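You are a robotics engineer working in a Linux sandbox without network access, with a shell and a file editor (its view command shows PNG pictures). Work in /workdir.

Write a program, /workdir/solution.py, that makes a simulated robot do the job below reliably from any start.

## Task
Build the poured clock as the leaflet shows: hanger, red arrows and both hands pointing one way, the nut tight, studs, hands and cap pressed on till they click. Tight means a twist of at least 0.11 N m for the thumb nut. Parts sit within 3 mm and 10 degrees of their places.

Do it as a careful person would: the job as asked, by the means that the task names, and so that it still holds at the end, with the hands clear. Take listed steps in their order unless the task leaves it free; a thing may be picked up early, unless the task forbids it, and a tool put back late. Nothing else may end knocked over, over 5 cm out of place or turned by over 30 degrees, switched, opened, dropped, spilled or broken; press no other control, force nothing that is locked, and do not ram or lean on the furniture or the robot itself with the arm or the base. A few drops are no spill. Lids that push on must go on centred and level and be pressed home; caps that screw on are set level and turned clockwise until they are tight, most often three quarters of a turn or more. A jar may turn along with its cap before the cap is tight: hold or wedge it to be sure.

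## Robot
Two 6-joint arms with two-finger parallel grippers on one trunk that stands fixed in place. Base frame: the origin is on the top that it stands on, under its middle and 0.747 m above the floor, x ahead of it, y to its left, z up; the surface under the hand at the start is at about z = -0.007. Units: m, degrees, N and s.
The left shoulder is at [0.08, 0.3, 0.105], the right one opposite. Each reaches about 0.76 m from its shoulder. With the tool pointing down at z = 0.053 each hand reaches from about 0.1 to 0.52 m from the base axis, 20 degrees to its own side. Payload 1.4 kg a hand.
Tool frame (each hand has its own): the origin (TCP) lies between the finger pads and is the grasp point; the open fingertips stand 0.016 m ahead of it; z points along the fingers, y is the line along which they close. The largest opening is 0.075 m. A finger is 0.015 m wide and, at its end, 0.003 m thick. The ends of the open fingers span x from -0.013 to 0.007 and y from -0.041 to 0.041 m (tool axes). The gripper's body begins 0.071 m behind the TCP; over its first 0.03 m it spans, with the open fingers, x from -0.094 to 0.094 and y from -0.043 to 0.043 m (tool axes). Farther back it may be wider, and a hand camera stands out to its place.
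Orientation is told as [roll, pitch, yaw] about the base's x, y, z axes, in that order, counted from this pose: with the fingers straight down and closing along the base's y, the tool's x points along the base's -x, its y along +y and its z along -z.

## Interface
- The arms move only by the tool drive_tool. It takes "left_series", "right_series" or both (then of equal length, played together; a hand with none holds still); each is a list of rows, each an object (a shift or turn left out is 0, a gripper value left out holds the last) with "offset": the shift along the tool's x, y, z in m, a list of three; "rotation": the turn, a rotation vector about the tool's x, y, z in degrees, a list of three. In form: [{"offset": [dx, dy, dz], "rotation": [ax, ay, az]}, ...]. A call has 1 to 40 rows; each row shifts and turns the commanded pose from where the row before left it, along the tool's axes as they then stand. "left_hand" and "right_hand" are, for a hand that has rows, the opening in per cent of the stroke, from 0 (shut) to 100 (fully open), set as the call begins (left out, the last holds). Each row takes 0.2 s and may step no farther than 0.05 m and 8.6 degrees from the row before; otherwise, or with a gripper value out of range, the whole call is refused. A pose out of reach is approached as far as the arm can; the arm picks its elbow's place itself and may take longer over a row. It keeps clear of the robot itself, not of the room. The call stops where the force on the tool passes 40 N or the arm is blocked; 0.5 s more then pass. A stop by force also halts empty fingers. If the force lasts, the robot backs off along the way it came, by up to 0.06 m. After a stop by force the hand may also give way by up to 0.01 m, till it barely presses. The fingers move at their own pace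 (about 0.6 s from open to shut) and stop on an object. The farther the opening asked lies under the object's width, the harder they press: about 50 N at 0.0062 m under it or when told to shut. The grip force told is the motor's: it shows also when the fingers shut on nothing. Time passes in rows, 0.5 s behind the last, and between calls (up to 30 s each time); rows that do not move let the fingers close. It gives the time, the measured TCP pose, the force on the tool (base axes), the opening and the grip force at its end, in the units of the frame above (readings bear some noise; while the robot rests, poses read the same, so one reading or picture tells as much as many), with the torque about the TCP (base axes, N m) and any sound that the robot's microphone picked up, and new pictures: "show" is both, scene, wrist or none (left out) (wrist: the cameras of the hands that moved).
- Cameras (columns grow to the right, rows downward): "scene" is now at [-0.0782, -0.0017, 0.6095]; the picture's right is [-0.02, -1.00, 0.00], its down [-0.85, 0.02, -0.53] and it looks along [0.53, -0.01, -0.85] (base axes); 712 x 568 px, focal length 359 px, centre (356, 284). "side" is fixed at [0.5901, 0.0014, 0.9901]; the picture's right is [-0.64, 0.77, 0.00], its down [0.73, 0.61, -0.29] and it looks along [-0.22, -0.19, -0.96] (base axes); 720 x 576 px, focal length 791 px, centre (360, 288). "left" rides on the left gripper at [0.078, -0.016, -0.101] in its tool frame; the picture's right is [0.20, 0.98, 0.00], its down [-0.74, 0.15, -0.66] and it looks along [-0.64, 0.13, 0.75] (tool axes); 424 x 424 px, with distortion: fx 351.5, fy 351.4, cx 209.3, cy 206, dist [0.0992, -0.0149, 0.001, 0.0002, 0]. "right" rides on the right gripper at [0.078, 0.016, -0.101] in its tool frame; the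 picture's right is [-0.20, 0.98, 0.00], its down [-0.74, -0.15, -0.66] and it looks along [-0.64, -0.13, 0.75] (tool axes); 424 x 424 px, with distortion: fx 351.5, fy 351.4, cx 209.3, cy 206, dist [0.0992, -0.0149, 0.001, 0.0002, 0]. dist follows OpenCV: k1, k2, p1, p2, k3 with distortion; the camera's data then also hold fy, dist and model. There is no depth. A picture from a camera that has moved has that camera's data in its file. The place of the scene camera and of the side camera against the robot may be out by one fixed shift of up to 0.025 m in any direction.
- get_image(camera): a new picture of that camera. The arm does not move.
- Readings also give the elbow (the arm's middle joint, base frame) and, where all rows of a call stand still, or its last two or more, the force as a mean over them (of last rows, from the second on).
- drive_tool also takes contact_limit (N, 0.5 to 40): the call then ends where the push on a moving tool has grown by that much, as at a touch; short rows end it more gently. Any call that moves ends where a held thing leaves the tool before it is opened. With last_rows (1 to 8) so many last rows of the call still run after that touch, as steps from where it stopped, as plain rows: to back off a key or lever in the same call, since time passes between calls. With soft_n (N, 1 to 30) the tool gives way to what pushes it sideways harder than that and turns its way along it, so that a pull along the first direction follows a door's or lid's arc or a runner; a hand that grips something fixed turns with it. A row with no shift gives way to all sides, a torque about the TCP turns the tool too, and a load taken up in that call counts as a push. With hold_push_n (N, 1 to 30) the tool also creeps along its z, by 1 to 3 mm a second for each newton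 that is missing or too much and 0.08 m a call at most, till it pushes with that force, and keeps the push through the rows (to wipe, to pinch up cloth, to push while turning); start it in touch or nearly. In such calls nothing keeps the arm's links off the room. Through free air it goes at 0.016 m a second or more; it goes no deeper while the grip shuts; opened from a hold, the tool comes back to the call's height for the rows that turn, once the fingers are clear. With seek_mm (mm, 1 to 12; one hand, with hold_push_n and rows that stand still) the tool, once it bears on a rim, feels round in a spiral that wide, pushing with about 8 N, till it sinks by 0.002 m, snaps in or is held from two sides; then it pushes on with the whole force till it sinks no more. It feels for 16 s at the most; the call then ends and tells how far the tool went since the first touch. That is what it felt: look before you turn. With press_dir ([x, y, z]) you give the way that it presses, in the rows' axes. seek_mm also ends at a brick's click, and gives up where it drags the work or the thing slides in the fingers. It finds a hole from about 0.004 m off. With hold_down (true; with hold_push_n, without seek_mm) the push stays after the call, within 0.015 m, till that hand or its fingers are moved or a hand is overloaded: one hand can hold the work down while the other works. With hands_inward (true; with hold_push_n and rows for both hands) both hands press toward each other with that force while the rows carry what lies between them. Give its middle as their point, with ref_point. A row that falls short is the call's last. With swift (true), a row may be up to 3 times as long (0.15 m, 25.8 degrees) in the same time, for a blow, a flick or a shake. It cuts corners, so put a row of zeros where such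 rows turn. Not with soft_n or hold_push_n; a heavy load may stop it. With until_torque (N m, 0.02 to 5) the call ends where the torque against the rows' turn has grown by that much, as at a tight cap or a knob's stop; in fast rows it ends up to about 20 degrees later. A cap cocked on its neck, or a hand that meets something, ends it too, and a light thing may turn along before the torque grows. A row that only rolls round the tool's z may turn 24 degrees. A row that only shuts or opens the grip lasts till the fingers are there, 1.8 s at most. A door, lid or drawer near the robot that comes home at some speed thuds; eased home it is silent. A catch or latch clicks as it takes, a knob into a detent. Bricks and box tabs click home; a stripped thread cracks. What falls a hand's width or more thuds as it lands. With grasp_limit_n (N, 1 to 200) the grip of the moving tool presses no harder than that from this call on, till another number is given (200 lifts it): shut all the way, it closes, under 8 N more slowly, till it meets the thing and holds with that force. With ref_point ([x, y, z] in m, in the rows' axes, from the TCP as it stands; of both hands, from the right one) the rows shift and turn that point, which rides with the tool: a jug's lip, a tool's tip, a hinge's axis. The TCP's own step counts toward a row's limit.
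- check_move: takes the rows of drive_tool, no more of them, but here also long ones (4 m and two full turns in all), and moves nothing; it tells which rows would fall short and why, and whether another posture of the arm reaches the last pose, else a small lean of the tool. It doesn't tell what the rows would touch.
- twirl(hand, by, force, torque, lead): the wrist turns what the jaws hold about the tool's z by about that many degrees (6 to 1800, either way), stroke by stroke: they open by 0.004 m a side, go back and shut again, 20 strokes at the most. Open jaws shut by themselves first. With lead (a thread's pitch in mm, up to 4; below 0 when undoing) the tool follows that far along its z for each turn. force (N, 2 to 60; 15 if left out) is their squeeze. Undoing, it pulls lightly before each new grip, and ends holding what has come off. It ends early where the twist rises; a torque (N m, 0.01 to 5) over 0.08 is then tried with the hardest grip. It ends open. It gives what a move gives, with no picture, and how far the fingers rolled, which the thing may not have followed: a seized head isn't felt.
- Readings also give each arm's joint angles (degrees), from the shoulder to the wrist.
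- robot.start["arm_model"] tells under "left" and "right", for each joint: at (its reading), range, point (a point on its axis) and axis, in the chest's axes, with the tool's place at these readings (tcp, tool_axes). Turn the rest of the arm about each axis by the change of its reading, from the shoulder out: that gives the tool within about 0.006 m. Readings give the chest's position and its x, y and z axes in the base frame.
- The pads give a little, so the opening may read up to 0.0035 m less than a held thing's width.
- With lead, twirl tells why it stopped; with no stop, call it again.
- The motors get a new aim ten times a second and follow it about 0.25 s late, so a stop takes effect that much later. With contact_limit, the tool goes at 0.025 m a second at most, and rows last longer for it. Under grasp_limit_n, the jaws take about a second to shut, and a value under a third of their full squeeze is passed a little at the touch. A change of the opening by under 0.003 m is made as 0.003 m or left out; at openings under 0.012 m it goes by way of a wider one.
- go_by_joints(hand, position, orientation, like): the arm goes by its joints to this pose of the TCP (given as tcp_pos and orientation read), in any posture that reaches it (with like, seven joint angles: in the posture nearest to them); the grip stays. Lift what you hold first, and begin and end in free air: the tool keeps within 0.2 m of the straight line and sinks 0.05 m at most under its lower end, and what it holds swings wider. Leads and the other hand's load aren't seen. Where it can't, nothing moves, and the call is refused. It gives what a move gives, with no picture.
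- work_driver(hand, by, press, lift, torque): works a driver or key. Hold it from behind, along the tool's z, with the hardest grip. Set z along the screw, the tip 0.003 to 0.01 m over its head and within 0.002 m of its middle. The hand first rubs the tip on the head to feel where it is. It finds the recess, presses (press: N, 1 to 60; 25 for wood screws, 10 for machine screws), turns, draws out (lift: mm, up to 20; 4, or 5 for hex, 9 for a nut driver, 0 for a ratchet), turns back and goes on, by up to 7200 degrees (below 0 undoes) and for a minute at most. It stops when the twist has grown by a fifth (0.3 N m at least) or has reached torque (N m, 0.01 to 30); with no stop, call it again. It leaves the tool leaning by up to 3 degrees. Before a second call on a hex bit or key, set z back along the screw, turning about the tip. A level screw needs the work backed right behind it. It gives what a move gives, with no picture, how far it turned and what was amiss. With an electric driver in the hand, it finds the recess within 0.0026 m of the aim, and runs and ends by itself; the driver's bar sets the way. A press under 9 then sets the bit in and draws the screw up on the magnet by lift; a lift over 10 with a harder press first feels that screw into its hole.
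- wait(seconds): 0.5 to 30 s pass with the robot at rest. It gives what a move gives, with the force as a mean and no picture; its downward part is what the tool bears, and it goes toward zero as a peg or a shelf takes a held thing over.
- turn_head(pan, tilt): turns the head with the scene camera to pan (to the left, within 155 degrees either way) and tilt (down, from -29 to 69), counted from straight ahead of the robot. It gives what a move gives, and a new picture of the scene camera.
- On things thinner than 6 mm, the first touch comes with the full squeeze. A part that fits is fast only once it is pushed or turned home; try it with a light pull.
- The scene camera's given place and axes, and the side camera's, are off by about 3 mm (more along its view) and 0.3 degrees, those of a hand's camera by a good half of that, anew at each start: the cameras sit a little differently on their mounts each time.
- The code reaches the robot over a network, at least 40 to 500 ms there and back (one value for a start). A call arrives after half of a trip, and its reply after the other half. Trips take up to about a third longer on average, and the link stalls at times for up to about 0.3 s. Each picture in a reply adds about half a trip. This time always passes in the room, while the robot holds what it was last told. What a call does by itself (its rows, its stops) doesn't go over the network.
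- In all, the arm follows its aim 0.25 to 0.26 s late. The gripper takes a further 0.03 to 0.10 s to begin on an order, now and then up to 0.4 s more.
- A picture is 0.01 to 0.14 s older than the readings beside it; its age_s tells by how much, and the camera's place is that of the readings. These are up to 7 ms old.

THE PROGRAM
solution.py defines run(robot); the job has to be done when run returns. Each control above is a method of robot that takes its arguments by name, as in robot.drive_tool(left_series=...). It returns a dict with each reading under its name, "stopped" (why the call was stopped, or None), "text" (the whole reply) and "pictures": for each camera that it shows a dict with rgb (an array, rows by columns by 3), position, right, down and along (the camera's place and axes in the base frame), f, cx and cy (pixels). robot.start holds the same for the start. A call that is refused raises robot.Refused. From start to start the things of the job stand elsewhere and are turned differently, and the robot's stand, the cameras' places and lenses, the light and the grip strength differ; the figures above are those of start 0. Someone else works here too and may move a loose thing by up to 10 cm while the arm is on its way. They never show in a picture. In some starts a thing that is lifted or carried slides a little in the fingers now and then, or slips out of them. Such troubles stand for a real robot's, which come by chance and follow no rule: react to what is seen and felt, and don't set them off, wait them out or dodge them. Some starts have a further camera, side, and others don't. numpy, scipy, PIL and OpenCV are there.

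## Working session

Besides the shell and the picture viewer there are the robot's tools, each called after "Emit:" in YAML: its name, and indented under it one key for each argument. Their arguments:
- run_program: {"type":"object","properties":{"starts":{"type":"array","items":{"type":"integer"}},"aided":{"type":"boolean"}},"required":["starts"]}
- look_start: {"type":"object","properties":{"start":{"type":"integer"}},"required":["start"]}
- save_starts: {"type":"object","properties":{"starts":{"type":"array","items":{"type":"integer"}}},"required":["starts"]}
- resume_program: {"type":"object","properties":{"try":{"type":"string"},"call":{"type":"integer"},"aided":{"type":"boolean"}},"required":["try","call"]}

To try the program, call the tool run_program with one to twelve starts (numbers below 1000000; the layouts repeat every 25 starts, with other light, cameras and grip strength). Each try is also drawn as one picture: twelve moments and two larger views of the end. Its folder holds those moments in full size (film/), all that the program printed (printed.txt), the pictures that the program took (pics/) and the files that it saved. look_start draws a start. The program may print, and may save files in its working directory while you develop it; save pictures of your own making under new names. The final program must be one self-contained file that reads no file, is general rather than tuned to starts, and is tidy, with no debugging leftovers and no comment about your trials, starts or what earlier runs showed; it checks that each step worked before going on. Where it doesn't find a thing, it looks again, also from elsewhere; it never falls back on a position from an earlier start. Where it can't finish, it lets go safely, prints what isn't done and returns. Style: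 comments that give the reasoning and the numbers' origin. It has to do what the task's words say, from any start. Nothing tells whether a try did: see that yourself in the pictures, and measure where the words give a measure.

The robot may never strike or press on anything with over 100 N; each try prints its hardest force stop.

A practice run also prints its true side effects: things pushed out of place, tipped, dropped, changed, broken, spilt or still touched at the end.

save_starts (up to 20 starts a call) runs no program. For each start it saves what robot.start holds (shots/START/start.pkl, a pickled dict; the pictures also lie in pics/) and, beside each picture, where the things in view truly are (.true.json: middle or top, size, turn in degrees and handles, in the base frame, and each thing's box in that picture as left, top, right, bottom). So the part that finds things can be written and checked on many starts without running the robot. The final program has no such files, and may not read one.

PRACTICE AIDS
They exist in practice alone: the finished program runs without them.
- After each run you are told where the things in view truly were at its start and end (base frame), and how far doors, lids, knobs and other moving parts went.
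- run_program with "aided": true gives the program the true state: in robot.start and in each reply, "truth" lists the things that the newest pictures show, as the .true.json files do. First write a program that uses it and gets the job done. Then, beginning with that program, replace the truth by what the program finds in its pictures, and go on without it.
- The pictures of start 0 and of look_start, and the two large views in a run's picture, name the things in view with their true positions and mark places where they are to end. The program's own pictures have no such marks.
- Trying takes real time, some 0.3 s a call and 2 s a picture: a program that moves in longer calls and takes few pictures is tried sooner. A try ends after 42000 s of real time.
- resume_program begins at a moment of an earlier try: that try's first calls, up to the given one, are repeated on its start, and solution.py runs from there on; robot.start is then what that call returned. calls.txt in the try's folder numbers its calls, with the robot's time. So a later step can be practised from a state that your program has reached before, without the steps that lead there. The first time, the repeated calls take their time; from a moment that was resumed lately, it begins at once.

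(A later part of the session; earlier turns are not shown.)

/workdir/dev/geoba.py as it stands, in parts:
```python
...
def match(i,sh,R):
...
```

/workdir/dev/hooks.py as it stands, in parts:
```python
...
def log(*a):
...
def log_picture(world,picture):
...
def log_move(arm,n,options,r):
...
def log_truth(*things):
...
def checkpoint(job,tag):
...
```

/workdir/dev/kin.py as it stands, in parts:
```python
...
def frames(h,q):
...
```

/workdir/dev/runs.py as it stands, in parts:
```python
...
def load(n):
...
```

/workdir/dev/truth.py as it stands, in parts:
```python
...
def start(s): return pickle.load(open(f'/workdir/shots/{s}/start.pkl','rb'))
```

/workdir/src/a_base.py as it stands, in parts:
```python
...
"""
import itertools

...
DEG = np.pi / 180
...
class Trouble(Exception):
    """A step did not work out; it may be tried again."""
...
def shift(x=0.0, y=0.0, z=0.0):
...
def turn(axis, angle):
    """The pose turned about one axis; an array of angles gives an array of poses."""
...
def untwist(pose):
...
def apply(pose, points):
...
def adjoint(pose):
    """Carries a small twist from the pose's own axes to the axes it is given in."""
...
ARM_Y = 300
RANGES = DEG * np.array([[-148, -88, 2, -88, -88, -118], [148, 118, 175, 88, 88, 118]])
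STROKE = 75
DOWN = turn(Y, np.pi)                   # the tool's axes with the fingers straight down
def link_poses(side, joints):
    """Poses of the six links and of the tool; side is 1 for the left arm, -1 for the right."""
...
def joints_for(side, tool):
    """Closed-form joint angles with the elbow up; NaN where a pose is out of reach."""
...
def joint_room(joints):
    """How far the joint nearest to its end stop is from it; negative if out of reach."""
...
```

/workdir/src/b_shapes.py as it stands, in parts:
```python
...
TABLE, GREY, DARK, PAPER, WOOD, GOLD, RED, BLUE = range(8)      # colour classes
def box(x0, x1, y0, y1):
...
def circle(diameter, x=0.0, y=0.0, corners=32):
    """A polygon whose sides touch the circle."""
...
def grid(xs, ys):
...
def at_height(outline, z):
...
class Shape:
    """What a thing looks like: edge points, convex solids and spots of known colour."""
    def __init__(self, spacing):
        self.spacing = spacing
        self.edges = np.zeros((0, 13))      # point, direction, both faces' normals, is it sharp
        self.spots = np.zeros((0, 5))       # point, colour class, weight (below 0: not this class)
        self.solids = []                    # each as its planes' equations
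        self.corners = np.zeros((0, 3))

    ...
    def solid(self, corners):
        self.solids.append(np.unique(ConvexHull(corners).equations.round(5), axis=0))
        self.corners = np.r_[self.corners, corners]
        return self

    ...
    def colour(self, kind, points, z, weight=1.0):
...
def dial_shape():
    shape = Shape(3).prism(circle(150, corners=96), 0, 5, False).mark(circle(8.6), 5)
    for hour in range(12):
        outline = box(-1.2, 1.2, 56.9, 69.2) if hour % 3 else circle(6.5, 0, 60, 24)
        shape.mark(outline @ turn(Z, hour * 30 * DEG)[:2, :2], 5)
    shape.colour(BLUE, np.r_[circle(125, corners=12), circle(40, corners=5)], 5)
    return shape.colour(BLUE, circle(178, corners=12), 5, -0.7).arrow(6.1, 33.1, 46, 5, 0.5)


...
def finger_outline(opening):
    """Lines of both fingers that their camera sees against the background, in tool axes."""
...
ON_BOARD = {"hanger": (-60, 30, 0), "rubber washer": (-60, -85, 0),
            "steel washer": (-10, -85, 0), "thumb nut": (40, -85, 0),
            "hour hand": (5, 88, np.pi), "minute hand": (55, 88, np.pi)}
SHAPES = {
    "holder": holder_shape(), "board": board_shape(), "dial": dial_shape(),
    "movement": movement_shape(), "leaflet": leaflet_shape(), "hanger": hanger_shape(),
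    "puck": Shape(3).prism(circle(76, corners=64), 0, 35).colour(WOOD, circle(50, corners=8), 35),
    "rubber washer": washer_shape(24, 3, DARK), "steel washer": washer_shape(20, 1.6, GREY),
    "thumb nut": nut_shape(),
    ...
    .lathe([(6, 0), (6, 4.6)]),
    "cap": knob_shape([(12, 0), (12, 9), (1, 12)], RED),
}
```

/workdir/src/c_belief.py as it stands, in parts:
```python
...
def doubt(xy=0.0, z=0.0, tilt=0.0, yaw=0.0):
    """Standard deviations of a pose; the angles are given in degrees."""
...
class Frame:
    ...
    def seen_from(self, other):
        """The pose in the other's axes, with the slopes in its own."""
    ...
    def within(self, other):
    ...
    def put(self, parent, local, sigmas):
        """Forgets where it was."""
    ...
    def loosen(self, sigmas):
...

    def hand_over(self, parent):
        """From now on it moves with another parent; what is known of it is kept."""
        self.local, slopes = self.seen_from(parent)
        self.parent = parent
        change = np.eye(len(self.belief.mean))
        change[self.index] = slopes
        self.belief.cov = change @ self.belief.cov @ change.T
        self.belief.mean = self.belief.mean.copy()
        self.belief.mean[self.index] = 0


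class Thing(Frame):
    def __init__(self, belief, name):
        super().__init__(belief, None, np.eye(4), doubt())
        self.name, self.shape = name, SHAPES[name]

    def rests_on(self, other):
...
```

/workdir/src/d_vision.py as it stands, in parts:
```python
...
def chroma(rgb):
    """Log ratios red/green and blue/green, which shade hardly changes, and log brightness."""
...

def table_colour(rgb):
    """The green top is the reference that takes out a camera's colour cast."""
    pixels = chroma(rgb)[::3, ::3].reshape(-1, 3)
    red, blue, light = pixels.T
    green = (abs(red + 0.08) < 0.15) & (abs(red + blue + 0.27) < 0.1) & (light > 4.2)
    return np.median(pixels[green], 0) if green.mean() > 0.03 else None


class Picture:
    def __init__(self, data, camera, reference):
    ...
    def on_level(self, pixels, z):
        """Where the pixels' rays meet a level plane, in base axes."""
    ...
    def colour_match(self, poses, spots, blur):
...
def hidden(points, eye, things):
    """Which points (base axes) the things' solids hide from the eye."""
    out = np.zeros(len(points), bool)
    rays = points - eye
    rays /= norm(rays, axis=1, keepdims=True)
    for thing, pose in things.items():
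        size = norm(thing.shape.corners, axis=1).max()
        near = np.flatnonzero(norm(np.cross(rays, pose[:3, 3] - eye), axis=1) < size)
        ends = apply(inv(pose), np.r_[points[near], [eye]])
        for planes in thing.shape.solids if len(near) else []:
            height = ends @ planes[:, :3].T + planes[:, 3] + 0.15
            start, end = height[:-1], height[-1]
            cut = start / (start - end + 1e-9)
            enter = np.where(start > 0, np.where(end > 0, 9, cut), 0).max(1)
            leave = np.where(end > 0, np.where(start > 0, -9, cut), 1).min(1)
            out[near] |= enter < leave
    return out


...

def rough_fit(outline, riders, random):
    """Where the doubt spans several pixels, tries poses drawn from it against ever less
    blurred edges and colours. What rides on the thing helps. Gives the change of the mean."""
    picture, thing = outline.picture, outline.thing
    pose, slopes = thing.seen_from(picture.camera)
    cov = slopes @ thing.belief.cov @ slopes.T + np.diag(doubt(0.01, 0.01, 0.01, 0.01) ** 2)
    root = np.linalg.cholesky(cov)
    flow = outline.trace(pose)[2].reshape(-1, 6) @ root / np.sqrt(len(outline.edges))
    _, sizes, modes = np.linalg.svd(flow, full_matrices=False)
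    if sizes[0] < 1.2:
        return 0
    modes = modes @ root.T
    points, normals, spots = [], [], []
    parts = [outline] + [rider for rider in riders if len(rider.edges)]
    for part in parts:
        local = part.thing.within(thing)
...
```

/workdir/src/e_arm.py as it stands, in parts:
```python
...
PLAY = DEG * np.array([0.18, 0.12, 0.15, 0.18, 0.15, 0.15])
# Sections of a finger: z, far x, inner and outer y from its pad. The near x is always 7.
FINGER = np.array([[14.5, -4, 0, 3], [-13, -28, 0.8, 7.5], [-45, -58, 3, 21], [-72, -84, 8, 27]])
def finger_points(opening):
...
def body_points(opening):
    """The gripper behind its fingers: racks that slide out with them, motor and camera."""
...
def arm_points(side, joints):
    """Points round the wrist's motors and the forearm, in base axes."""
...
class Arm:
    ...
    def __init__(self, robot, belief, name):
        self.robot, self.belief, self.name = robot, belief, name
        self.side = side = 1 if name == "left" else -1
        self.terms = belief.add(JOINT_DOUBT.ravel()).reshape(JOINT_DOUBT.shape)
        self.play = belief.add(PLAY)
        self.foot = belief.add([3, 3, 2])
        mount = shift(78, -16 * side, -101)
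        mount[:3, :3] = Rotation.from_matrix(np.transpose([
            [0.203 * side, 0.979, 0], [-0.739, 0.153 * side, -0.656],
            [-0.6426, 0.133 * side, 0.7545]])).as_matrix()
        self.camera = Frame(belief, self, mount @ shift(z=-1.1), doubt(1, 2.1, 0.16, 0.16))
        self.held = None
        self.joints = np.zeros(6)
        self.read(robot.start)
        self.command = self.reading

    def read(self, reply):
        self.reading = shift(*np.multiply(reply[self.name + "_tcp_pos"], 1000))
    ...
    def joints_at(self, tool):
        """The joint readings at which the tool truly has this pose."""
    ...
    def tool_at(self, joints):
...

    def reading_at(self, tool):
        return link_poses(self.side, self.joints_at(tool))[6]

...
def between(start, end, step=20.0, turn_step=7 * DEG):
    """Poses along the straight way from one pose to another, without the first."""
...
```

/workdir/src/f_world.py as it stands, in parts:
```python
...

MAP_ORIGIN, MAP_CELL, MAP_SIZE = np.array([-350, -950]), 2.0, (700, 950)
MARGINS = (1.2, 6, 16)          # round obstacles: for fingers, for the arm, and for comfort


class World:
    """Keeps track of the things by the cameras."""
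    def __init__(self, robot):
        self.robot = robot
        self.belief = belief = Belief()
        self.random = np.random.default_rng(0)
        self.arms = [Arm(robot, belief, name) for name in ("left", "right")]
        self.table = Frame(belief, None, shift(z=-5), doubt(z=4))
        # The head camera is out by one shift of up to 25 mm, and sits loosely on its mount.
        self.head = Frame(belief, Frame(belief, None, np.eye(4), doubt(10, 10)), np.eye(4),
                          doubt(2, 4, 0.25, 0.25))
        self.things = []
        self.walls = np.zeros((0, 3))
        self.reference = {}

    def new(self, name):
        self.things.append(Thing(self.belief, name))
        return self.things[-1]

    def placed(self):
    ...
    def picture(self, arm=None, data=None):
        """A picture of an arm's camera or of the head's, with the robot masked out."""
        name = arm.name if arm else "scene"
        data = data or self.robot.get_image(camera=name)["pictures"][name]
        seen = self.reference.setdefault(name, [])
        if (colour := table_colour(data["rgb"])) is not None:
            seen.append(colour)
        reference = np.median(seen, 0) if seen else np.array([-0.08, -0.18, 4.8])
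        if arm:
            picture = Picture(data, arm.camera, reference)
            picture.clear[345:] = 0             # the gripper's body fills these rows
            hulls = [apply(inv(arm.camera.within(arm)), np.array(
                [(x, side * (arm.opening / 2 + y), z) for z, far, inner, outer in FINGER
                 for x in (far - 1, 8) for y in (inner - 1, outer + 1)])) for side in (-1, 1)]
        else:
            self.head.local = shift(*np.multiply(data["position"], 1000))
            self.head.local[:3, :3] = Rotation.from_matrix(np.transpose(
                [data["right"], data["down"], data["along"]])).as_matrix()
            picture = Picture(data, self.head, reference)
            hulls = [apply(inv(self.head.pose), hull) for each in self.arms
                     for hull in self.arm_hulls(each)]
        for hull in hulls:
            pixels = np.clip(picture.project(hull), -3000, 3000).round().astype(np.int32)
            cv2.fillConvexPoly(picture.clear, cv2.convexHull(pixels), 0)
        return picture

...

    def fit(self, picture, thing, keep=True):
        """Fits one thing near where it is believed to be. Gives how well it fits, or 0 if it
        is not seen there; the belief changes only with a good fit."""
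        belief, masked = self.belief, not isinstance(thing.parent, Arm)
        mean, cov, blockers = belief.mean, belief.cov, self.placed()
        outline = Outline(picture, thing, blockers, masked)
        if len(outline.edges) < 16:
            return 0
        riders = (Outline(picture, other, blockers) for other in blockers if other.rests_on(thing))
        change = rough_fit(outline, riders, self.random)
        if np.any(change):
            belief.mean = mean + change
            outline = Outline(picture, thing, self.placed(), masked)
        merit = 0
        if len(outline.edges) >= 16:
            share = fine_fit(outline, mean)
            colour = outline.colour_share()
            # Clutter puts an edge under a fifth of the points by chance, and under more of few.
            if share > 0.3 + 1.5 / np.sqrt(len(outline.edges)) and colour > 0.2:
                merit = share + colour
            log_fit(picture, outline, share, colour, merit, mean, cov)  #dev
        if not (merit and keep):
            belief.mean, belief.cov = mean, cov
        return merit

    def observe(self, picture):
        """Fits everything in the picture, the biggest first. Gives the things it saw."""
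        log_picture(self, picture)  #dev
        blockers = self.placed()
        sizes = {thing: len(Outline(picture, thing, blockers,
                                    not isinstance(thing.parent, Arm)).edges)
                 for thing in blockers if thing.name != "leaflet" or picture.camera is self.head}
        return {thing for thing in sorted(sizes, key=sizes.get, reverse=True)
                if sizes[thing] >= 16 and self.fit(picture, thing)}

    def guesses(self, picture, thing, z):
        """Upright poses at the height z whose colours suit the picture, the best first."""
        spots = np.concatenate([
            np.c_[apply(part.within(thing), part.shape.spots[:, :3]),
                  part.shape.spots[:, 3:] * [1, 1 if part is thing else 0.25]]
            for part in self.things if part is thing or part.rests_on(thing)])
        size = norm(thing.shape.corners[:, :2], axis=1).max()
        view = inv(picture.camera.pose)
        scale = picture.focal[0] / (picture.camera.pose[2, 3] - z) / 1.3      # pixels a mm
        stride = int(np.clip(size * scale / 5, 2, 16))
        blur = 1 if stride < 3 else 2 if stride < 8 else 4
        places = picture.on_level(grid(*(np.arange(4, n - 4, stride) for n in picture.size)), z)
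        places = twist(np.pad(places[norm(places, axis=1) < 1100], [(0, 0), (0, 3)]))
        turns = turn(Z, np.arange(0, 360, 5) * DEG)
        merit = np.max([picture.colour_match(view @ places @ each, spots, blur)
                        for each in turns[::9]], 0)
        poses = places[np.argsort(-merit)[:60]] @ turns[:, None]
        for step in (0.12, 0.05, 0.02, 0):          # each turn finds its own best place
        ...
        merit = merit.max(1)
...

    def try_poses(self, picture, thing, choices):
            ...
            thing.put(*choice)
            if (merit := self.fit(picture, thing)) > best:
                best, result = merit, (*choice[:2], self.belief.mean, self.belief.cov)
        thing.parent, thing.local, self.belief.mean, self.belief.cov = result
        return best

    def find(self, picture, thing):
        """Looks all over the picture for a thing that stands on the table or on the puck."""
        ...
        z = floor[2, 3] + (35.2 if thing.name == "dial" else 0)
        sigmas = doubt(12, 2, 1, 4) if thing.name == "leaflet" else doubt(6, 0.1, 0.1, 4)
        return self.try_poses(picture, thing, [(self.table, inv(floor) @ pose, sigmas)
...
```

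View /workdir/v/a.png

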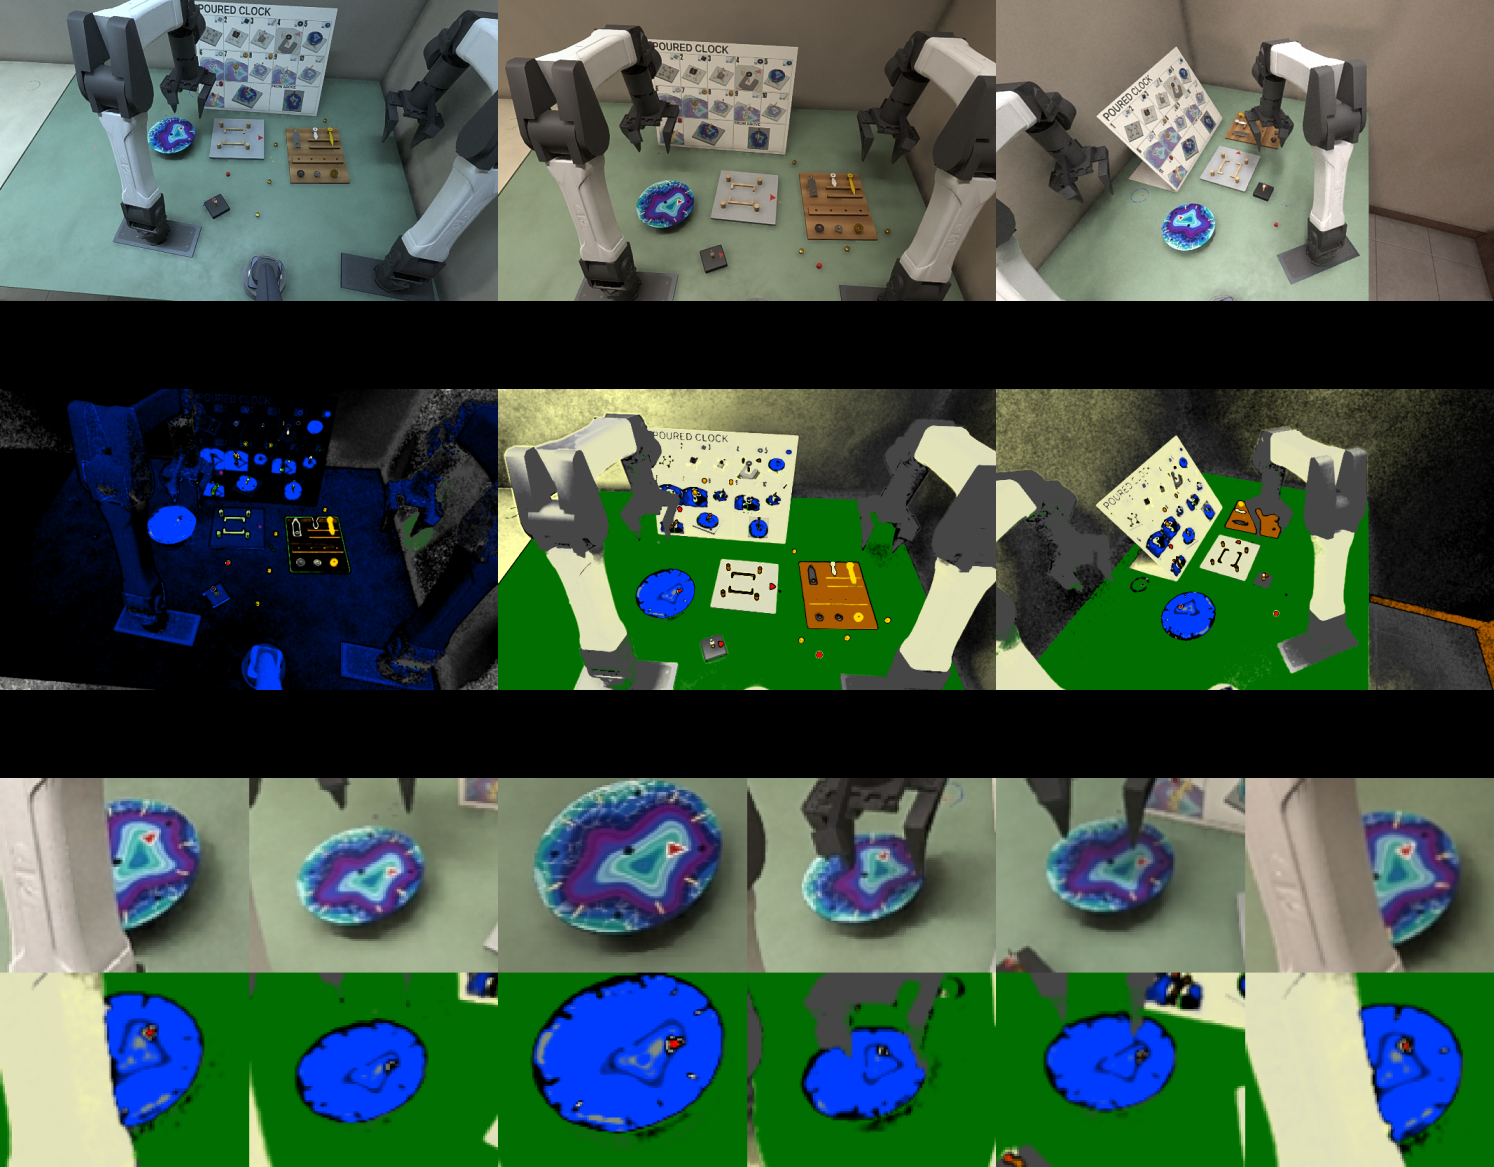

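```bash
cd /workdir/dev; export OMP_NUM_THREADS=1; cat > step3.py <<'E'
from geo import *
D=pickle.load(open('step.pkl','rb'));h='left'
for s,(qc,qr,qt,tag,Cs,K,cm,cp) in D.items():
    Pt,A,T=frames(h,rad(qc[0]));J=np.cross(A,T[:3,3]-Pt).T*1e3*np.pi/180
    for name,q in(('read',qr),('true',qt)):
      for w in(.1,.2,.3,.45):
        S=[np.zeros(6)]
        for d in np.diff(qc[:57],axis=0): S.append(np.clip(S[-1]+d/w,-1,1))
        S=np.array(S)[2:];E=((q-qc)@J.T)[2:57]
        M=np.vstack([np.c_[-J*s_,np.eye(3)] for s_ in S]);x=np.linalg.lstsq(M,E.ravel(),rcond=None)[0];r=(E.ravel()-M@x).reshape(-1,3)
        print(s,name,w,'L',x[:6],'bias',x[6:],'res',r.std(0),'step res',np.diff(r,axis=0).std(0))
E
python step3.py
```

```text
10 read 0.1 L [0.1  0.22 0.05 0.13 0.13 0.61] bias [ 0.19 -0.27 -0.08] res [0.68 0.51 0.74] step res [0.76 0.56 0.68]
10 read 0.2 L [0.12 0.23 0.05 0.13 0.16 0.51] bias [ 0.2  -0.28 -0.12] res [0.68 0.47 0.6 ] step res [0.77 0.57 0.62]
10 read 0.3 L [0.14 0.23 0.06 0.13 0.21 0.39] bias [ 0.22 -0.28 -0.18] res [0.68 0.42 0.61] step res [0.76 0.54 0.61]
10 read 0.45 L [0.13 0.2  0.1  0.14 0.29 0.48] bias [ 0.24 -0.28 -0.26] res [0.72 0.45 0.79] step res [0.76 0.54 0.64]
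10 true 0.1 L [0.19 0.21 0.1  0.06 0.16 1.23] bias [ 0.36  0.86 -0.11] res [0.63 0.62 0.95] step res [0.61 0.68 1.01]
10 true 0.2 L [0.23 0.23 0.1  0.06 0.21 0.89] bias [ 0.38  0.84 -0.16] res [0.63 0.5  0.84] step res [0.6 0.6 1. ]
10 true 0.3 L [0.28 0.23 0.1  0.05 0.25 0.44] bias [ 0.4   0.83 -0.22] res [0.62 0.43 0.83] step res [0.59 0.53 0.99]
10 true 0.45 L [ 0.35  0.19  0.13  0.05  0.34 -0.09] bias [ 0.43  0.83 -0.31] res [0.67 0.49 0.97] step res [0.59 0.51 1.  ]
13 read 0.1 L [0.13 0.27 0.09 0.1  0.23 0.34] bias [-0.15  0.15 -0.07] res [0.66 0.54 0.66] step res [0.82 0.63 0.62]
13 read 0.2 L [0.14 0.27 0.1  0.1  0.28 0.23] bias [-0.14  0.14 -0.13] res [0.68 0.47 0.64] step res [0.79 0.53 0.63]
13 read 0.3 L [0.16 0.26 0.12 0.1  0.31 0.01] bias [-0.12  0.14 -0.2 ] res [0.72 0.45 0.75] step res [0.8  0.51 0.66]
13 read 0.45 L [ 0.15  0.22  0.15  0.1   0.38 -0.02] bias [-0.12  0.14 -0.29] res [0.8  0.51 0.94] step res [0.8  0.52 0.66]
13 true 0.1 L [0.21 0.28 0.07 0.1  0.19 0.86] bias [-0.09 -0.74 -0.35] res [0.64 0.56 0.71] step res [0.71 0.5  0.68]
13 true 0.2 L [0.24 0.28 0.09 0.1  0.24 0.61] bias [-0.06 -0.76 -0.41] res [0.66 0.43 0.68] step res [0.7  0.38 0.67]
13 true 0.3 L [0.29 0.27 0.1  0.08 0.28 0.16] bias [-0.04 -0.76 -0.48] res [0.71 0.41 0.82] step res [0.71 0.35 0.71]
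13 true 0.45 L [ 0.33  0.24  0.12  0.07  0.37 -0.25] bias [-0.03 -0.77 -0.58] res [0.81 0.53 1.02] step res [0.71 0.4  0.71]
16 read 0.1 L [0.13 0.2  0.08 0.16 0.18 0.43] bias [ 0.59  0.04 -0.19] res [0.61 0.49 0.65] step res [0.75 0.54 0.54]
16 read 0.2 L [0.16 0.21 0.07 0.17 0.21 0.23] bias [ 0.6   0.03 -0.24] res [0.59 0.44 0.62] step res [0.7  0.52 0.57]
16 read 0.3 L [ 0.2   0.22  0.07  0.17  0.22 -0.07] bias [ 0.61  0.04 -0.29] res [0.58 0.42 0.6 ] step res [0.67 0.52 0.54]
16 read 0.45 L [ 0.21  0.2   0.07  0.18  0.28 -0.21] bias [ 0.62  0.04 -0.36] res [0.63 0.44 0.72] step res [0.69 0.5  0.54]
16 true 0.1 L [0.24 0.21 0.1  0.13 0.23 0.66] bias [0.64 0.64 0.02] res [0.61 0.52 0.78] step res [0.6  0.44 0.58]
16 true 0.2 L [0.28 0.22 0.1  0.15 0.27 0.37] bias [ 0.66  0.63 -0.02] res [0.54 0.47 0.69] step res [0.55 0.4  0.61]
16 true 0.3 L [ 0.35  0.24  0.09  0.15  0.3  -0.18] bias [ 0.68  0.63 -0.08] res [0.5  0.44 0.59] step res [0.52 0.38 0.57]
16 true 0.45 L [ 0.44  0.24  0.08  0.14  0.35 -0.88] bias [ 0.7   0.64 -0.16] res [0.54 0.45 0.66] step res [0.55 0.37 0.57]
```

```bash
cd /workdir/src
python - <<'E'
def sub(f,*pairs):
    s=open(f).read()
    for a,b in zip(pairs[::2],pairs[1::2]):
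        assert s.count(a)==1,(f,a,s.count(a));s=s.replace(a,b)
    open(f,'w').write(s)
open('/workdir/dev/ed.py','w').write('''import re
def sub(f,*pairs):
    f='/workdir/src/'+f if '/' not in f else f;s=open(f).read()
    for a,b in zip(pairs[::2],pairs[1::2]):
        assert s.count(a)==1,(f,a,s.count(a));s=s.replace(a,b)
    open(f,'w').write(s)
def redef(f,name,new):
    """replace a def (with its body) by new text"""
    f='/workdir/src/'+f if '/' not in f else f;L=open(f).read().split('\\n');I=[i for i,l in enumerate(L) if re.match(r' *(def|class) '+name+r'\\b',l)];assert len(I)==1,(name,I)
    i=I[0];d=len(L[i])-len(L[i].lstrip());j=i+1
    while j<len(L) and (not L[j].strip() or len(L[j])-len(L[j].lstrip())>d): j+=1
    while new and not L[j-1].strip(): j-=1
    open(f,'w').write('\\n'.join(L[:i]+(new.strip('\\n').split('\\n') if new else [])+L[j:]))
''')
import sys;sys.path.insert(0,'/workdir/dev')
from ed import *
sub('b_shapes.py',"""# each as its planes' equations""","""# each as its planes' equations and its corners""",
"self.solids.append(np.unique(ConvexHull(corners).equations.round(5), axis=0))","self.solids.append((np.unique(ConvexHull(corners).equations.round(5), axis=0), corners))",
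"""    return shape.colour(BLUE, circle(178, corners=12), 5, -0.7).arrow(6.1, 33.1, 46, 5, 0.5)""",
"""    shape.colour(BLUE, circle(178, corners=12), 5, -0.7).colour(BLUE, [0, 37.5], 5, -0.3)
    return shape.arrow(6.1, 33.1, 46, 5, 0.5)""",
"(12, 9), (1, 12)]","(12, 9), (4, 12)]")
sub('d_vision.py',"for planes in thing.shape.solids if","for planes, _ in thing.shape.solids if",
"def rough_fit(outline, riders, random):","def rough_fit(outline, riders, random, span):",
"""    root = np.linalg.cholesky(cov)
""","""    root = np.linalg.cholesky(inv(inv(cov) + np.diag(doubt(span, 99, 99, span) ** -2)))
""",
"""blurred edges and colours. What rides on the thing helps. Gives the change of the mean.""",
"""blurred edges and colours, within some span (mm and degrees). What rides on the thing
    helps. Gives the change of the mean.""")
redef('d_vision.py','table_colour','''
def table_colour(rgb):
    """The green top is the reference that takes out a camera's colour cast. A cast trades
    red for blue, so the sum of both ratios still tells green from grey."""
    pixels = chroma(rgb)[::3, ::3].reshape(-1, 3)
    red, blue, light = pixels.T
    green = (abs(red + blue + 0.29) < 0.13) & (abs(red - blue) < 0.55) & (light > 4.2)
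    return np.median(pixels[green], 0) if green.mean() > 0.06 else None
''')
redef('c_belief.py','hand_over','''
    def hand_over(self, parent, step=np.eye(4)):
        """From now on it moves with another parent; what is known of it is kept. A step in
        its own axes corrects a pose that was taken for a look-alike."""
        local, slopes = self.seen_from(parent)
        self.parent, self.local = parent, local @ step
        change = np.eye(len(self.belief.mean))
        change[self.index] = adjoint(inv(step)) @ slopes
        self.belief.cov = change @ self.belief.cov @ change.T
        self.belief.mean = self.belief.mean.copy()
        self.belief.mean[self.index] = 0
''')
sub('e_arm.py',"""        self.command = self.reading

    def read""","""        self.command, self.aim, self.slack = self.reading, self.joints, np.zeros(6)

    def read""",
"""# Sections of a finger""","""# Friction leaves each joint this far short of its command, so commands lead by as much.
FRICTION = DEG * np.array([0.26, 0.22, 0.09, 0.12, 0.22, 0.25])
# Sections of a finger""")
redef('e_arm.py','reading_at','')
redef('e_arm.py','drive','''
    def drive(self, postures, opening=None, **options):
        """Moves through the joint readings, one to a row. The robot's command carries over
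        from call to call, so it is kept here too."""
        if not np.isfinite(postures).all():
            raise Trouble(f"a pose is out of the {self.name} arm's reach")
        if opening is not None:
            options[self.name + "_hand"] = float(np.clip(100 * opening / STROKE, 0, 100))
        for first in range(0, len(postures), 40):
            rows = []
            for aim in np.clip(postures[first:first + 40], *RANGES):
                self.slack = np.clip(self.slack + (aim - self.aim) / (0.15 * DEG), -1, 1)
                command = link_poses(self.side, np.clip(aim + FRICTION * self.slack, *RANGES))[6]
                step = untwist(inv(self.command) @ command)
                self.aim, self.command = aim, command
                rows.append({"offset": (step[:3] / 1000).tolist(),
                             "rotation": (step[3:] / DEG).tolist()})
            reply = self.robot.drive_tool(**{self.name + "_series": rows}, **options)
            self.read(reply)
            log_move(self, len(rows), options, reply)  #dev
            if reply["stopped"]:
                self.command, self.aim, self.slack = self.reading, self.joints, np.zeros(6)
                break
        return reply

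    def follow(self, poses, fresh=False, **options):
        """Moves through true poses. The steps count from where the tool is, so that each
        move also takes out the last one's error; fresh drops what has built up that way,
        as it does in pressing."""
        postures = self.joints_at(np.array([self.pose, *poses, poses[-1]]))
        return self.drive(postures[1:] + (0 if fresh else self.aim - postures[0]), **options)

    def move(self, goal, step=12.0, **options):
        return self.follow(between(self.pose, goal, step), **options)

    def set_opening(self, opening, rows=3, **options):
        return self.drive([self.aim] * rows, opening, **options)
''')
sub('f_world.py',"def fit(self, picture, thing, keep=True):","def fit(self, picture, thing, span=99):",
"riders, self.random)","riders, self.random, span)","if not (merit and keep):","if not merit:",
"""MAP_ORIGIN, MAP_CELL, MAP_SIZE = np.array([-350, -950]), 2.0, (700, 950)
MARGINS = (1.2, 6, 16)          # round obstacles: for fingers, for the arm, and for comfort


""","","        self.walls = np.zeros((0, 3))\n","",
"""    def guesses(self, picture, thing, z):
        \"\"\"Upright poses at the height z whose colours suit the picture, the best first.\"\"\"
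        spots = np.concatenate([""","""    def spots_of(self, thing):
        \"\"\"The colour spots of a thing and, with less weight, of what lies on it.\"\"\"
        return np.concatenate([""",
"""part.rests_on(thing)])
""","""part.rests_on(thing)])

    def guesses(self, picture, thing, z):
        \"\"\"Upright poses at the height z whose colours suit the picture, the best first.\"\"\"
        spots = self.spots_of(thing)
""",
"""            if (merit := self.fit(picture, thing)) > best:
""","""            if merit := self.fit(picture, thing, 5):
                merit += picture.colour_match(thing.within(picture.camera), self.spots_of(thing), 0)
            if merit > best:
""","""doubt(12, 2, 1, 4) if thing.name == "leaflet" else doubt(6, 0.1, 0.1, 4)""","""doubt(40, 2, 1, 15) if thing.name == "leaflet" else doubt(40, 0.1, 0.1, 15)""")
open('f_world.py','a').write('''
    def read_arrow(self, picture, thing):
        """Outlines repeat as a thing turns; a close picture of its red arrow settles its turn."""
        arrow = thing.shape.spots[thing.shape.spots[:, 3] == RED]
        angles = np.arange(0, 360, 3 if thing.name == "dial" else 90) * DEG
        merit = picture.colour_match(thing.within(picture.camera) @ turn(Z, angles), arrow, 1)
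        if merit.max() < 0.4 * arrow[:, 4].sum():
            return False
        if merit[0] < 0.8 * merit.max():
            thing.hand_over(thing.parent, turn(Z, angles[merit.argmax()]))
            thing.loosen(doubt(0.5, 0, 0, 3))
            return bool(self.fit(picture, thing))
        return True
''')
E
cat > g_motion.py <<'E'
# ------------------------------------------------------------------ moving about

PARKED = DEG * np.array([0, -20, 62, 86, 0, 0])     # high over its own foot, out of the head's view


class Relief:
    """Height maps of the obstacles, grown by three margins: the least for the fingers, the
    least for the rest of the arm, and a comfortable one."""

    MARGINS = (1.2, 6, 16)
    ORIGIN, CELL, SIZE = np.array([-350, -950]), 2.0, np.array([700, 950])

    def __init__(self, floor):
        self.heights = np.stack([np.full(self.SIZE, floor + margin, np.float32)
                                 for margin in (-1, 4, 12)])

    def add(self, shape, pose, extra=0.0):
        for planes, corners in shape.solids:
            cells = (apply(pose, corners)[:, :2] - self.ORIGIN) / self.CELL
            planes = np.float32(planes @ inv(pose))
            slope = np.where(abs(planes[:, 2]) < 1e-5, 1e-5, planes[:, 2])
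            for heights, margin in zip(self.heights, np.add(self.MARGINS, extra)):
                pad = margin / self.CELL + 2
                low = np.clip(cells.min(0) - pad, 0, self.SIZE).astype(int)
                high = np.clip(cells.max(0) + pad, 0, self.SIZE).astype(int)
                xs, ys = (np.float32(np.arange(low[k], high[k]) * self.CELL + self.ORIGIN[k])
                          for k in (X, Y))
                level = (float(margin) - planes[:, 3] - xs[:, None, None] * planes[:, 0]
                         - ys[:, None] * planes[:, 1]) / slope
                top, bottom = level[..., slope > 0].min(2), level[..., slope < 0].max(2)
                window = heights[low[0]:high[0], low[1]:high[1]]
                np.maximum(window, top, out=window, where=top > bottom)

    def height(self, points, margin):
        cells = np.clip(np.nan_to_num(points[..., :2] - self.ORIGIN) / self.CELL + 0.5,
                        0, self.SIZE - 1).astype(int)
        return self.heights[margin, cells[..., 0], cells[..., 1]]

    def touches(self, points, margin):
        return (points[..., 2] < self.height(points, margin)).any(-1)

    def crowding(self, arm, tools, opening, load=None):
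        """For tool poses: 0 with room to spare, 1 or 2 with little, 10 or more with none."""
        fingers = finger_points(opening)
        fingers = apply(tools, fingers if load is None else np.r_[fingers, load])
        rest = np.concatenate([apply(tools, body_points(opening)),
                               arm_points(arm.side, joints_for(arm.side, tools))], -2)
        return (10 * self.touches(fingers, 0) + self.touches(fingers, 1)
                + 10 * self.touches(rest, 1) + self.touches(rest, 2))


def leaning(yaw, lean):
    """Tool axes with the fingers leaning from straight down toward the direction yaw. With a
    lean above 0 the camera is on the low side."""
    return turn(Z, yaw) @ turn(Y, -np.asarray(lean)) @ DOWN


def raised(pose, height):
    return shift(z=height) @ pose


class Mover(World):
    """Brings the arms from place to place without touching anything."""

    def __init__(self, robot):
        super().__init__(robot)
        self.walls = Shape(99)

    def relief(self, arm=None, without=()):
        relief = Relief(self.table.pose[2, 3])
        for thing, pose in self.placed().items():
            if thing not in without and thing.rests_on(self.table):
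                relief.add(thing.shape, pose, 6 * (thing.name == "leaflet"))
        if arm:
            # The head's pole, both arms' feet and their plates, and the other arm over its foot.
            robot = Shape(99)
            own, other = (60, arm.side * ARM_Y), (45, -arm.side * ARM_Y)
            for outline, top in ((circle(130, corners=8), 25), (box(-110, 32, -32, 32), 700),
                                 (circle(100, *own, 8), 150), (circle(150, *other, 8), 700),
                                 (box(10, 110, 190, 410), 8), (box(10, 110, -410, -190), 8)):
                robot.solid(np.r_[at_height(outline, -20), at_height(outline, top)])
            relief.add(robot, np.eye(4))
            relief.heights[:, self.beyond_walls] = 2000
        return relief

    def note_walls(self, pictures):
        """Walls stand right at the table's far edges, so the arms keep over the green top."""
        points = [apply(thing.pose, thing.shape.corners) for thing in self.placed()]
        for picture in pictures:
            green = cv2.morphologyEx(np.uint8(picture.layers[0][..., TABLE] > 0.6) & picture.clear,
                                     cv2.MORPH_OPEN, np.ones((7, 7)))
            _, labels, stats, _ = cv2.connectedComponentsWithStats(green)
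            green = (green > 0) & (stats[labels, cv2.CC_STAT_AREA] > 1500)
            points.append(picture.on_level(np.argwhere(green)[::3, ::-1], self.table.pose[2, 3]))
        points = np.concatenate(points)[:, :2]
        sides = ConvexHull(points[norm(points, axis=1) < 1500]).equations
        xs, ys = (np.arange(Relief.SIZE[k]) * Relief.CELL + Relief.ORIGIN[k] for k in (X, Y))
        self.beyond_walls = np.zeros(Relief.SIZE, bool)
        for nx, ny, offset in sides[sides[:, 0] > -0.8]:        # the robot's own side is open
            self.beyond_walls |= nx * xs[:, None] + ny * ys + offset > -12

    def route(self, arm, goal, opening):
        """Joint postures to the goal, by the lowest arch that is clear."""
        relief, best = self.relief(arm), None
        load = apply(arm.held.within(arm), arm.held.shape.corners) if arm.held else None
        for arch, wrist in itertools.product((0, 0.12, 0.25, 0.45, 0.7, 1), (0, 1)):
            share = arch * np.array([0, 1, 1, wrist, wrist, 0])
            knots = [arm.aim, *(end + share * (PARKED - end) for end in (arm.aim, goal)), goal]
            way = np.concatenate([np.linspace(a, b, 80) for a, b in zip(knots, knots[1:])])
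            tools = arm.tool_at(way)
            # Rows may be 50 mm and 8.6 degrees long; count the way in a little less than that.
            swing = Rotation.from_matrix(np.swapaxes(tools[:-1, :3, :3], 1, 2) @ tools[1:, :3, :3])
            rows = np.r_[0, np.cumsum(np.maximum(norm(np.diff(tools[:, :3, 3], axis=0), axis=1) / 36,
                                                 swing.magnitude() / (7 * DEG)) + 1e-9)]
            crowding = relief.crowding(arm, tools[1::2], opening, load) @ np.diff(rows)[::2]
            if best is None or crowding + 0.05 * rows[-1] < best[0]:
                best = crowding + 0.05 * rows[-1], crowding, way, rows
            if crowding < 0.1:
                break
        _, crowding, way, rows = best
        log(f"  route arch {arch} crowding {crowding:.1f} rows {rows[-1]:.1f}") if crowding > 0.1 else 0  #dev
        if crowding > 12:
            raise Trouble(f"there is no clear way for the {arm.name} arm")
        steps = np.linspace(0, rows[-1], int(rows[-1]) + 2)[1:]
        return np.transpose([np.interp(steps, rows, angles) for angles in way.T])

    def park(self, arm):
        if abs(arm.aim - PARKED).max() > 2 * DEG:
            arm.drive(self.route(arm, PARKED, arm.opening))

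    def travel(self, arm, tool, opening=None):
        """Only one arm is out over the table at a time."""
        for other in self.arms:
            if other is not arm:
                self.park(other)
        goal = arm.joints_at(tool)
        if joint_room(goal) < -DEG:
            raise Trouble(f"a pose is out of the {arm.name} arm's reach")
        way = self.route(arm, goal, max(arm.opening, opening or 0))
        if stopped := arm.drive([*way, goal], opening)["stopped"]:
            raise Trouble(f"the {arm.name} arm was stopped: {stopped}")

    def look(self, arm):
        self.last = self.picture(arm)
        return self.observe(self.last)

    def viewpoint(self, arm, point, distance, slant, roll=0.0):
        """Cost and pose of the tool that shows the point above the gap between the fingers,
        seen at about that slant from straight above, with the wrist rolled about so far."""
        sight = (arm.camera.local @ [0, -0.25 * distance, 0.97 * distance, 1])[:3]
        yaws, leans = grid(np.arange(0, 360, 10), np.arange(-25, 56, 8)).T * DEG
        tools = shift(*point) @ leaning(yaws, leans) @ shift(*-sight)
        joints = arm.joints_at(tools)
        fine = joint_room(joints) > 2 * DEG
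        if not fine.any():
            return np.inf, None
        tools, joints = tools[fine], joints[fine]
        # The arm may not be calibrated yet, so it must also be clear 20 mm lower down.
        crowding = self.relief(arm).crowding(arm, raised(tools, -20), STROKE)
        cost = (np.where(crowding >= 10, np.inf, 0.3 * crowding) + 0.5 * abs(joints[:, 4])
                + 2 * abs(leans[fine] + 27 * DEG - slant * DEG) + 0.5 * abs(joints[:, 5] - roll * DEG))
        return cost.min(), tools[cost.argmin()]

    def view(self, point, distance, slant=35, roll=0.0, arms=None):
        """Looks at a point with the hand camera that gets there best. Gives what it saw."""
        for farther in (0, 60, 150, 260):
            offers = [(*self.viewpoint(arm, point, distance + farther, slant, roll), arm)
                      for arm in arms or self.arms]
            cost, tool, arm = min(offers, key=lambda offer: offer[0] + 0.4 * (
                abs(offer[2].aim - PARKED).max() < 2 * DEG))
            if cost < np.inf:
                self.travel(arm, tool, STROKE)
                return self.look(arm)
        raise Trouble("no hand camera can be brought to look there")
E
cat > h_search.py <<'E'
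# ------------------------------------------------------------------ finding the kit

class Finder(Mover):
    def __init__(self, robot):
        super().__init__(robot)
        self.kit = {name: self.new(name) for name in SHAPES if name != "stud"}
        self.studs = [self.new("stud") for _ in range(4)]
        for name, (x, y, angle) in ON_BOARD.items():
            self.kit[name].put(self.kit["board"], shift(x, y, 18) @ turn(Z, angle),
                               doubt(0.6, 0.15, 0.3, 1))
        self.kit["puck"].put(self.kit["dial"], shift(z=-35), doubt(2))
        self.beyond_walls = np.zeros(Relief.SIZE, bool)

    def calibrate_camera(self, arm, picture):
        """The fingers' outline tells how the camera sits on the gripper."""
        fingers = Thing(self.belief, "fingers", finger_outline(arm.opening))
        fingers.put(arm, np.eye(4), doubt(0.05, 0.05))
        log_picture(self, picture)  #dev
        picture.clear[:] = 1
        return self.fit(picture, fingers)

    def head_picture(self, pan, tilt=52):
        reply = self.robot.turn_head(pan=pan, tilt=tilt)
        return self.picture(None, reply["pictures"]["scene"])

    def survey(self):
        for arm in self.arms:
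            self.calibrate_camera(arm, self.picture(arm, self.robot.start["pictures"][arm.name]))
            arm.drive(self.route(arm, PARKED, STROKE), 24)
            self.calibrate_camera(arm, self.picture(arm))
        pictures = []
        big = [self.kit[name] for name in ("holder", "board", "dial", "movement", "leaflet")]
        for pan in (0, 40, -40):
            pictures.append(self.head_picture(pan))
            for thing in big:
                if not thing.parent:
                    self.find(pictures[-1], thing)
        self.note_walls(pictures)
        self.kit["puck"].hand_over(self.table)
        for arm in self.arms:
            for thing, roll in zip(big[:4], (0, 50, -50, 0)):
                if norm(thing.pose[:2, 3] - [60, arm.side * ARM_Y]) < 620 or thing is big[0]:
                    seen = self.view(thing.pose[:3, 3], 270, roll=roll, arms=[arm])
                    for other in seen & set(big[2:4]):
                        self.read_arrow(self.last, other)
        log_truth(*big)  #dev
E
python - <<'E'
import sys;sys.path.insert(0,'/workdir/dev')
from ed import *
sub('c_belief.py',"def __init__(self, belief, name):","def __init__(self, belief, name, shape):","name, SHAPES[name]","name, shape")
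sub('f_world.py',"Thing(self.belief, name))","Thing(self.belief, name, SHAPES[name]))",
"""            self.head.local = shift(*np.multiply(data["position"], 1000))
            self.head.local[:3, :3] =""","""            head = copy.copy(self.head)         # shares the unknowns, keeps this picture's pose
            head.local = shift(*np.multiply(data["position"], 1000))
            head.local[:3, :3] =""","Picture(data, self.head, reference)","Picture(data, head, reference)","inv(self.head.pose), hull","inv(head.pose), hull",
""" if thing.name != "leaflet" or picture.camera is self.head}""",""" if thing.name != "leaflet"}""")
sub('a_base.py',"import itertools","import copy\nimport itertools")
sub('g_motion.py',"self.walls = Shape(99)","self.beyond_walls = np.zeros(Relief.SIZE, bool)\n        self.last = None                # the newest picture of a hand camera")
sub('h_search.py',"        self.beyond_walls = np.zeros(Relief.SIZE, bool)\n","")
E
cd ../dev; cat > m1.py <<'E'
def main(robot,job):
    j=Finder(robot);j.survey();checkpoint(j,'surveyed')
    for a in j.arms: log(a.name,j.belief.mean[a.terms]/DEG,j.belief.mean[a.foot],j.belief.mean[a.camera.index][:3])
    log('table',j.table.pose[2,3],'head',j.head.parent.pose[:3,3])
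E
python build.py m1.py
```

```text
(no output)
```

Emit:
run_program:
  starts: [7]
  aided: true

```text
start 7: the program ran to its end; ended at 51 s after 24 calls; force stops 0; side effects: none; picture: runs/007_start7/film.png
truly, at the start (base frame, m): clock holder middle [0.336, 0.043, 0.012], turned 177.0 degrees; clock movement middle [0.144, 0.11, 0.024], turned -157.0 degrees; steel hanger middle [0.378, -0.145, 0.014], turned -87.0 degrees; rubber washer middle [0.24, -0.152, 0.015], turned -177.0 degrees; poured dial middle [0.278, 0.254, 0.033], turned -174.0 degrees; steel washer middle [0.242, -0.202, 0.015], turned -177.0 degrees; thumb nut middle [0.245, -0.252, 0.018], turned -177.0 degrees; hour stud middle [0.177, -0.104, 0.003], turned -33.0 degrees; hour stud middle [0.191, -0.219, 0.003], turned 3.0 degrees; hour stud middle [0.474, -0.099, 0.003], turned -26.0 degrees; hour stud middle [0.248, -0.332, 0.003], turned -30.0 degrees; hour hand middle [0.399, -0.209, 0.017], turned 93.0 degrees; minute hand middle [0.388, -0.259, 0.017], turned 93.0 degrees; red cap middle [0.144, -0.146, 0.002], turned -157.0 degrees; parts board middle [0.328, -0.208, 0.008], turned -87.0 degrees; leaflet middle [0.612, 0.135, 0.128], turned -92.0 degrees
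truly, at the end (base frame, m): clock holder middle [0.336, 0.043, 0.012], turned 177.0 degrees; clock movement middle [0.144, 0.11, 0.024], turned -157.0 degrees; steel hanger middle [0.378, -0.145, 0.014], turned -87.0 degrees; rubber washer middle [0.24, -0.152, 0.015], turned -177.0 degrees; poured dial middle [0.278, 0.254, 0.033], turned -174.0 degrees; steel washer middle [0.242, -0.202, 0.015], turned -177.0 degrees; thumb nut middle [0.245, -0.252, 0.018], turned -177.0 degrees; hour stud middle [0.177, -0.104, 0.003], turned -33.0 degrees; hour stud middle [0.191, -0.219, 0.003], turned 3.0 degrees; hour stud middle [0.474, -0.099, 0.003], turned -26.0 degrees; hour stud middle [0.248, -0.332, 0.003], turned -30.0 degrees; hour hand middle [0.399, -0.209, 0.017], turned 93.0 degrees; minute hand middle [0.388, -0.259, 0.017], turned 93.0 degrees; red cap middle [0.144, -0.146, 0.002], turned -157.0 degrees; wooden puck middle [0.278, 0.254, 0.013], turned 146.0 degrees; parts board middle [0.328, -0.208, 0.008], turned -87.0 degrees
```

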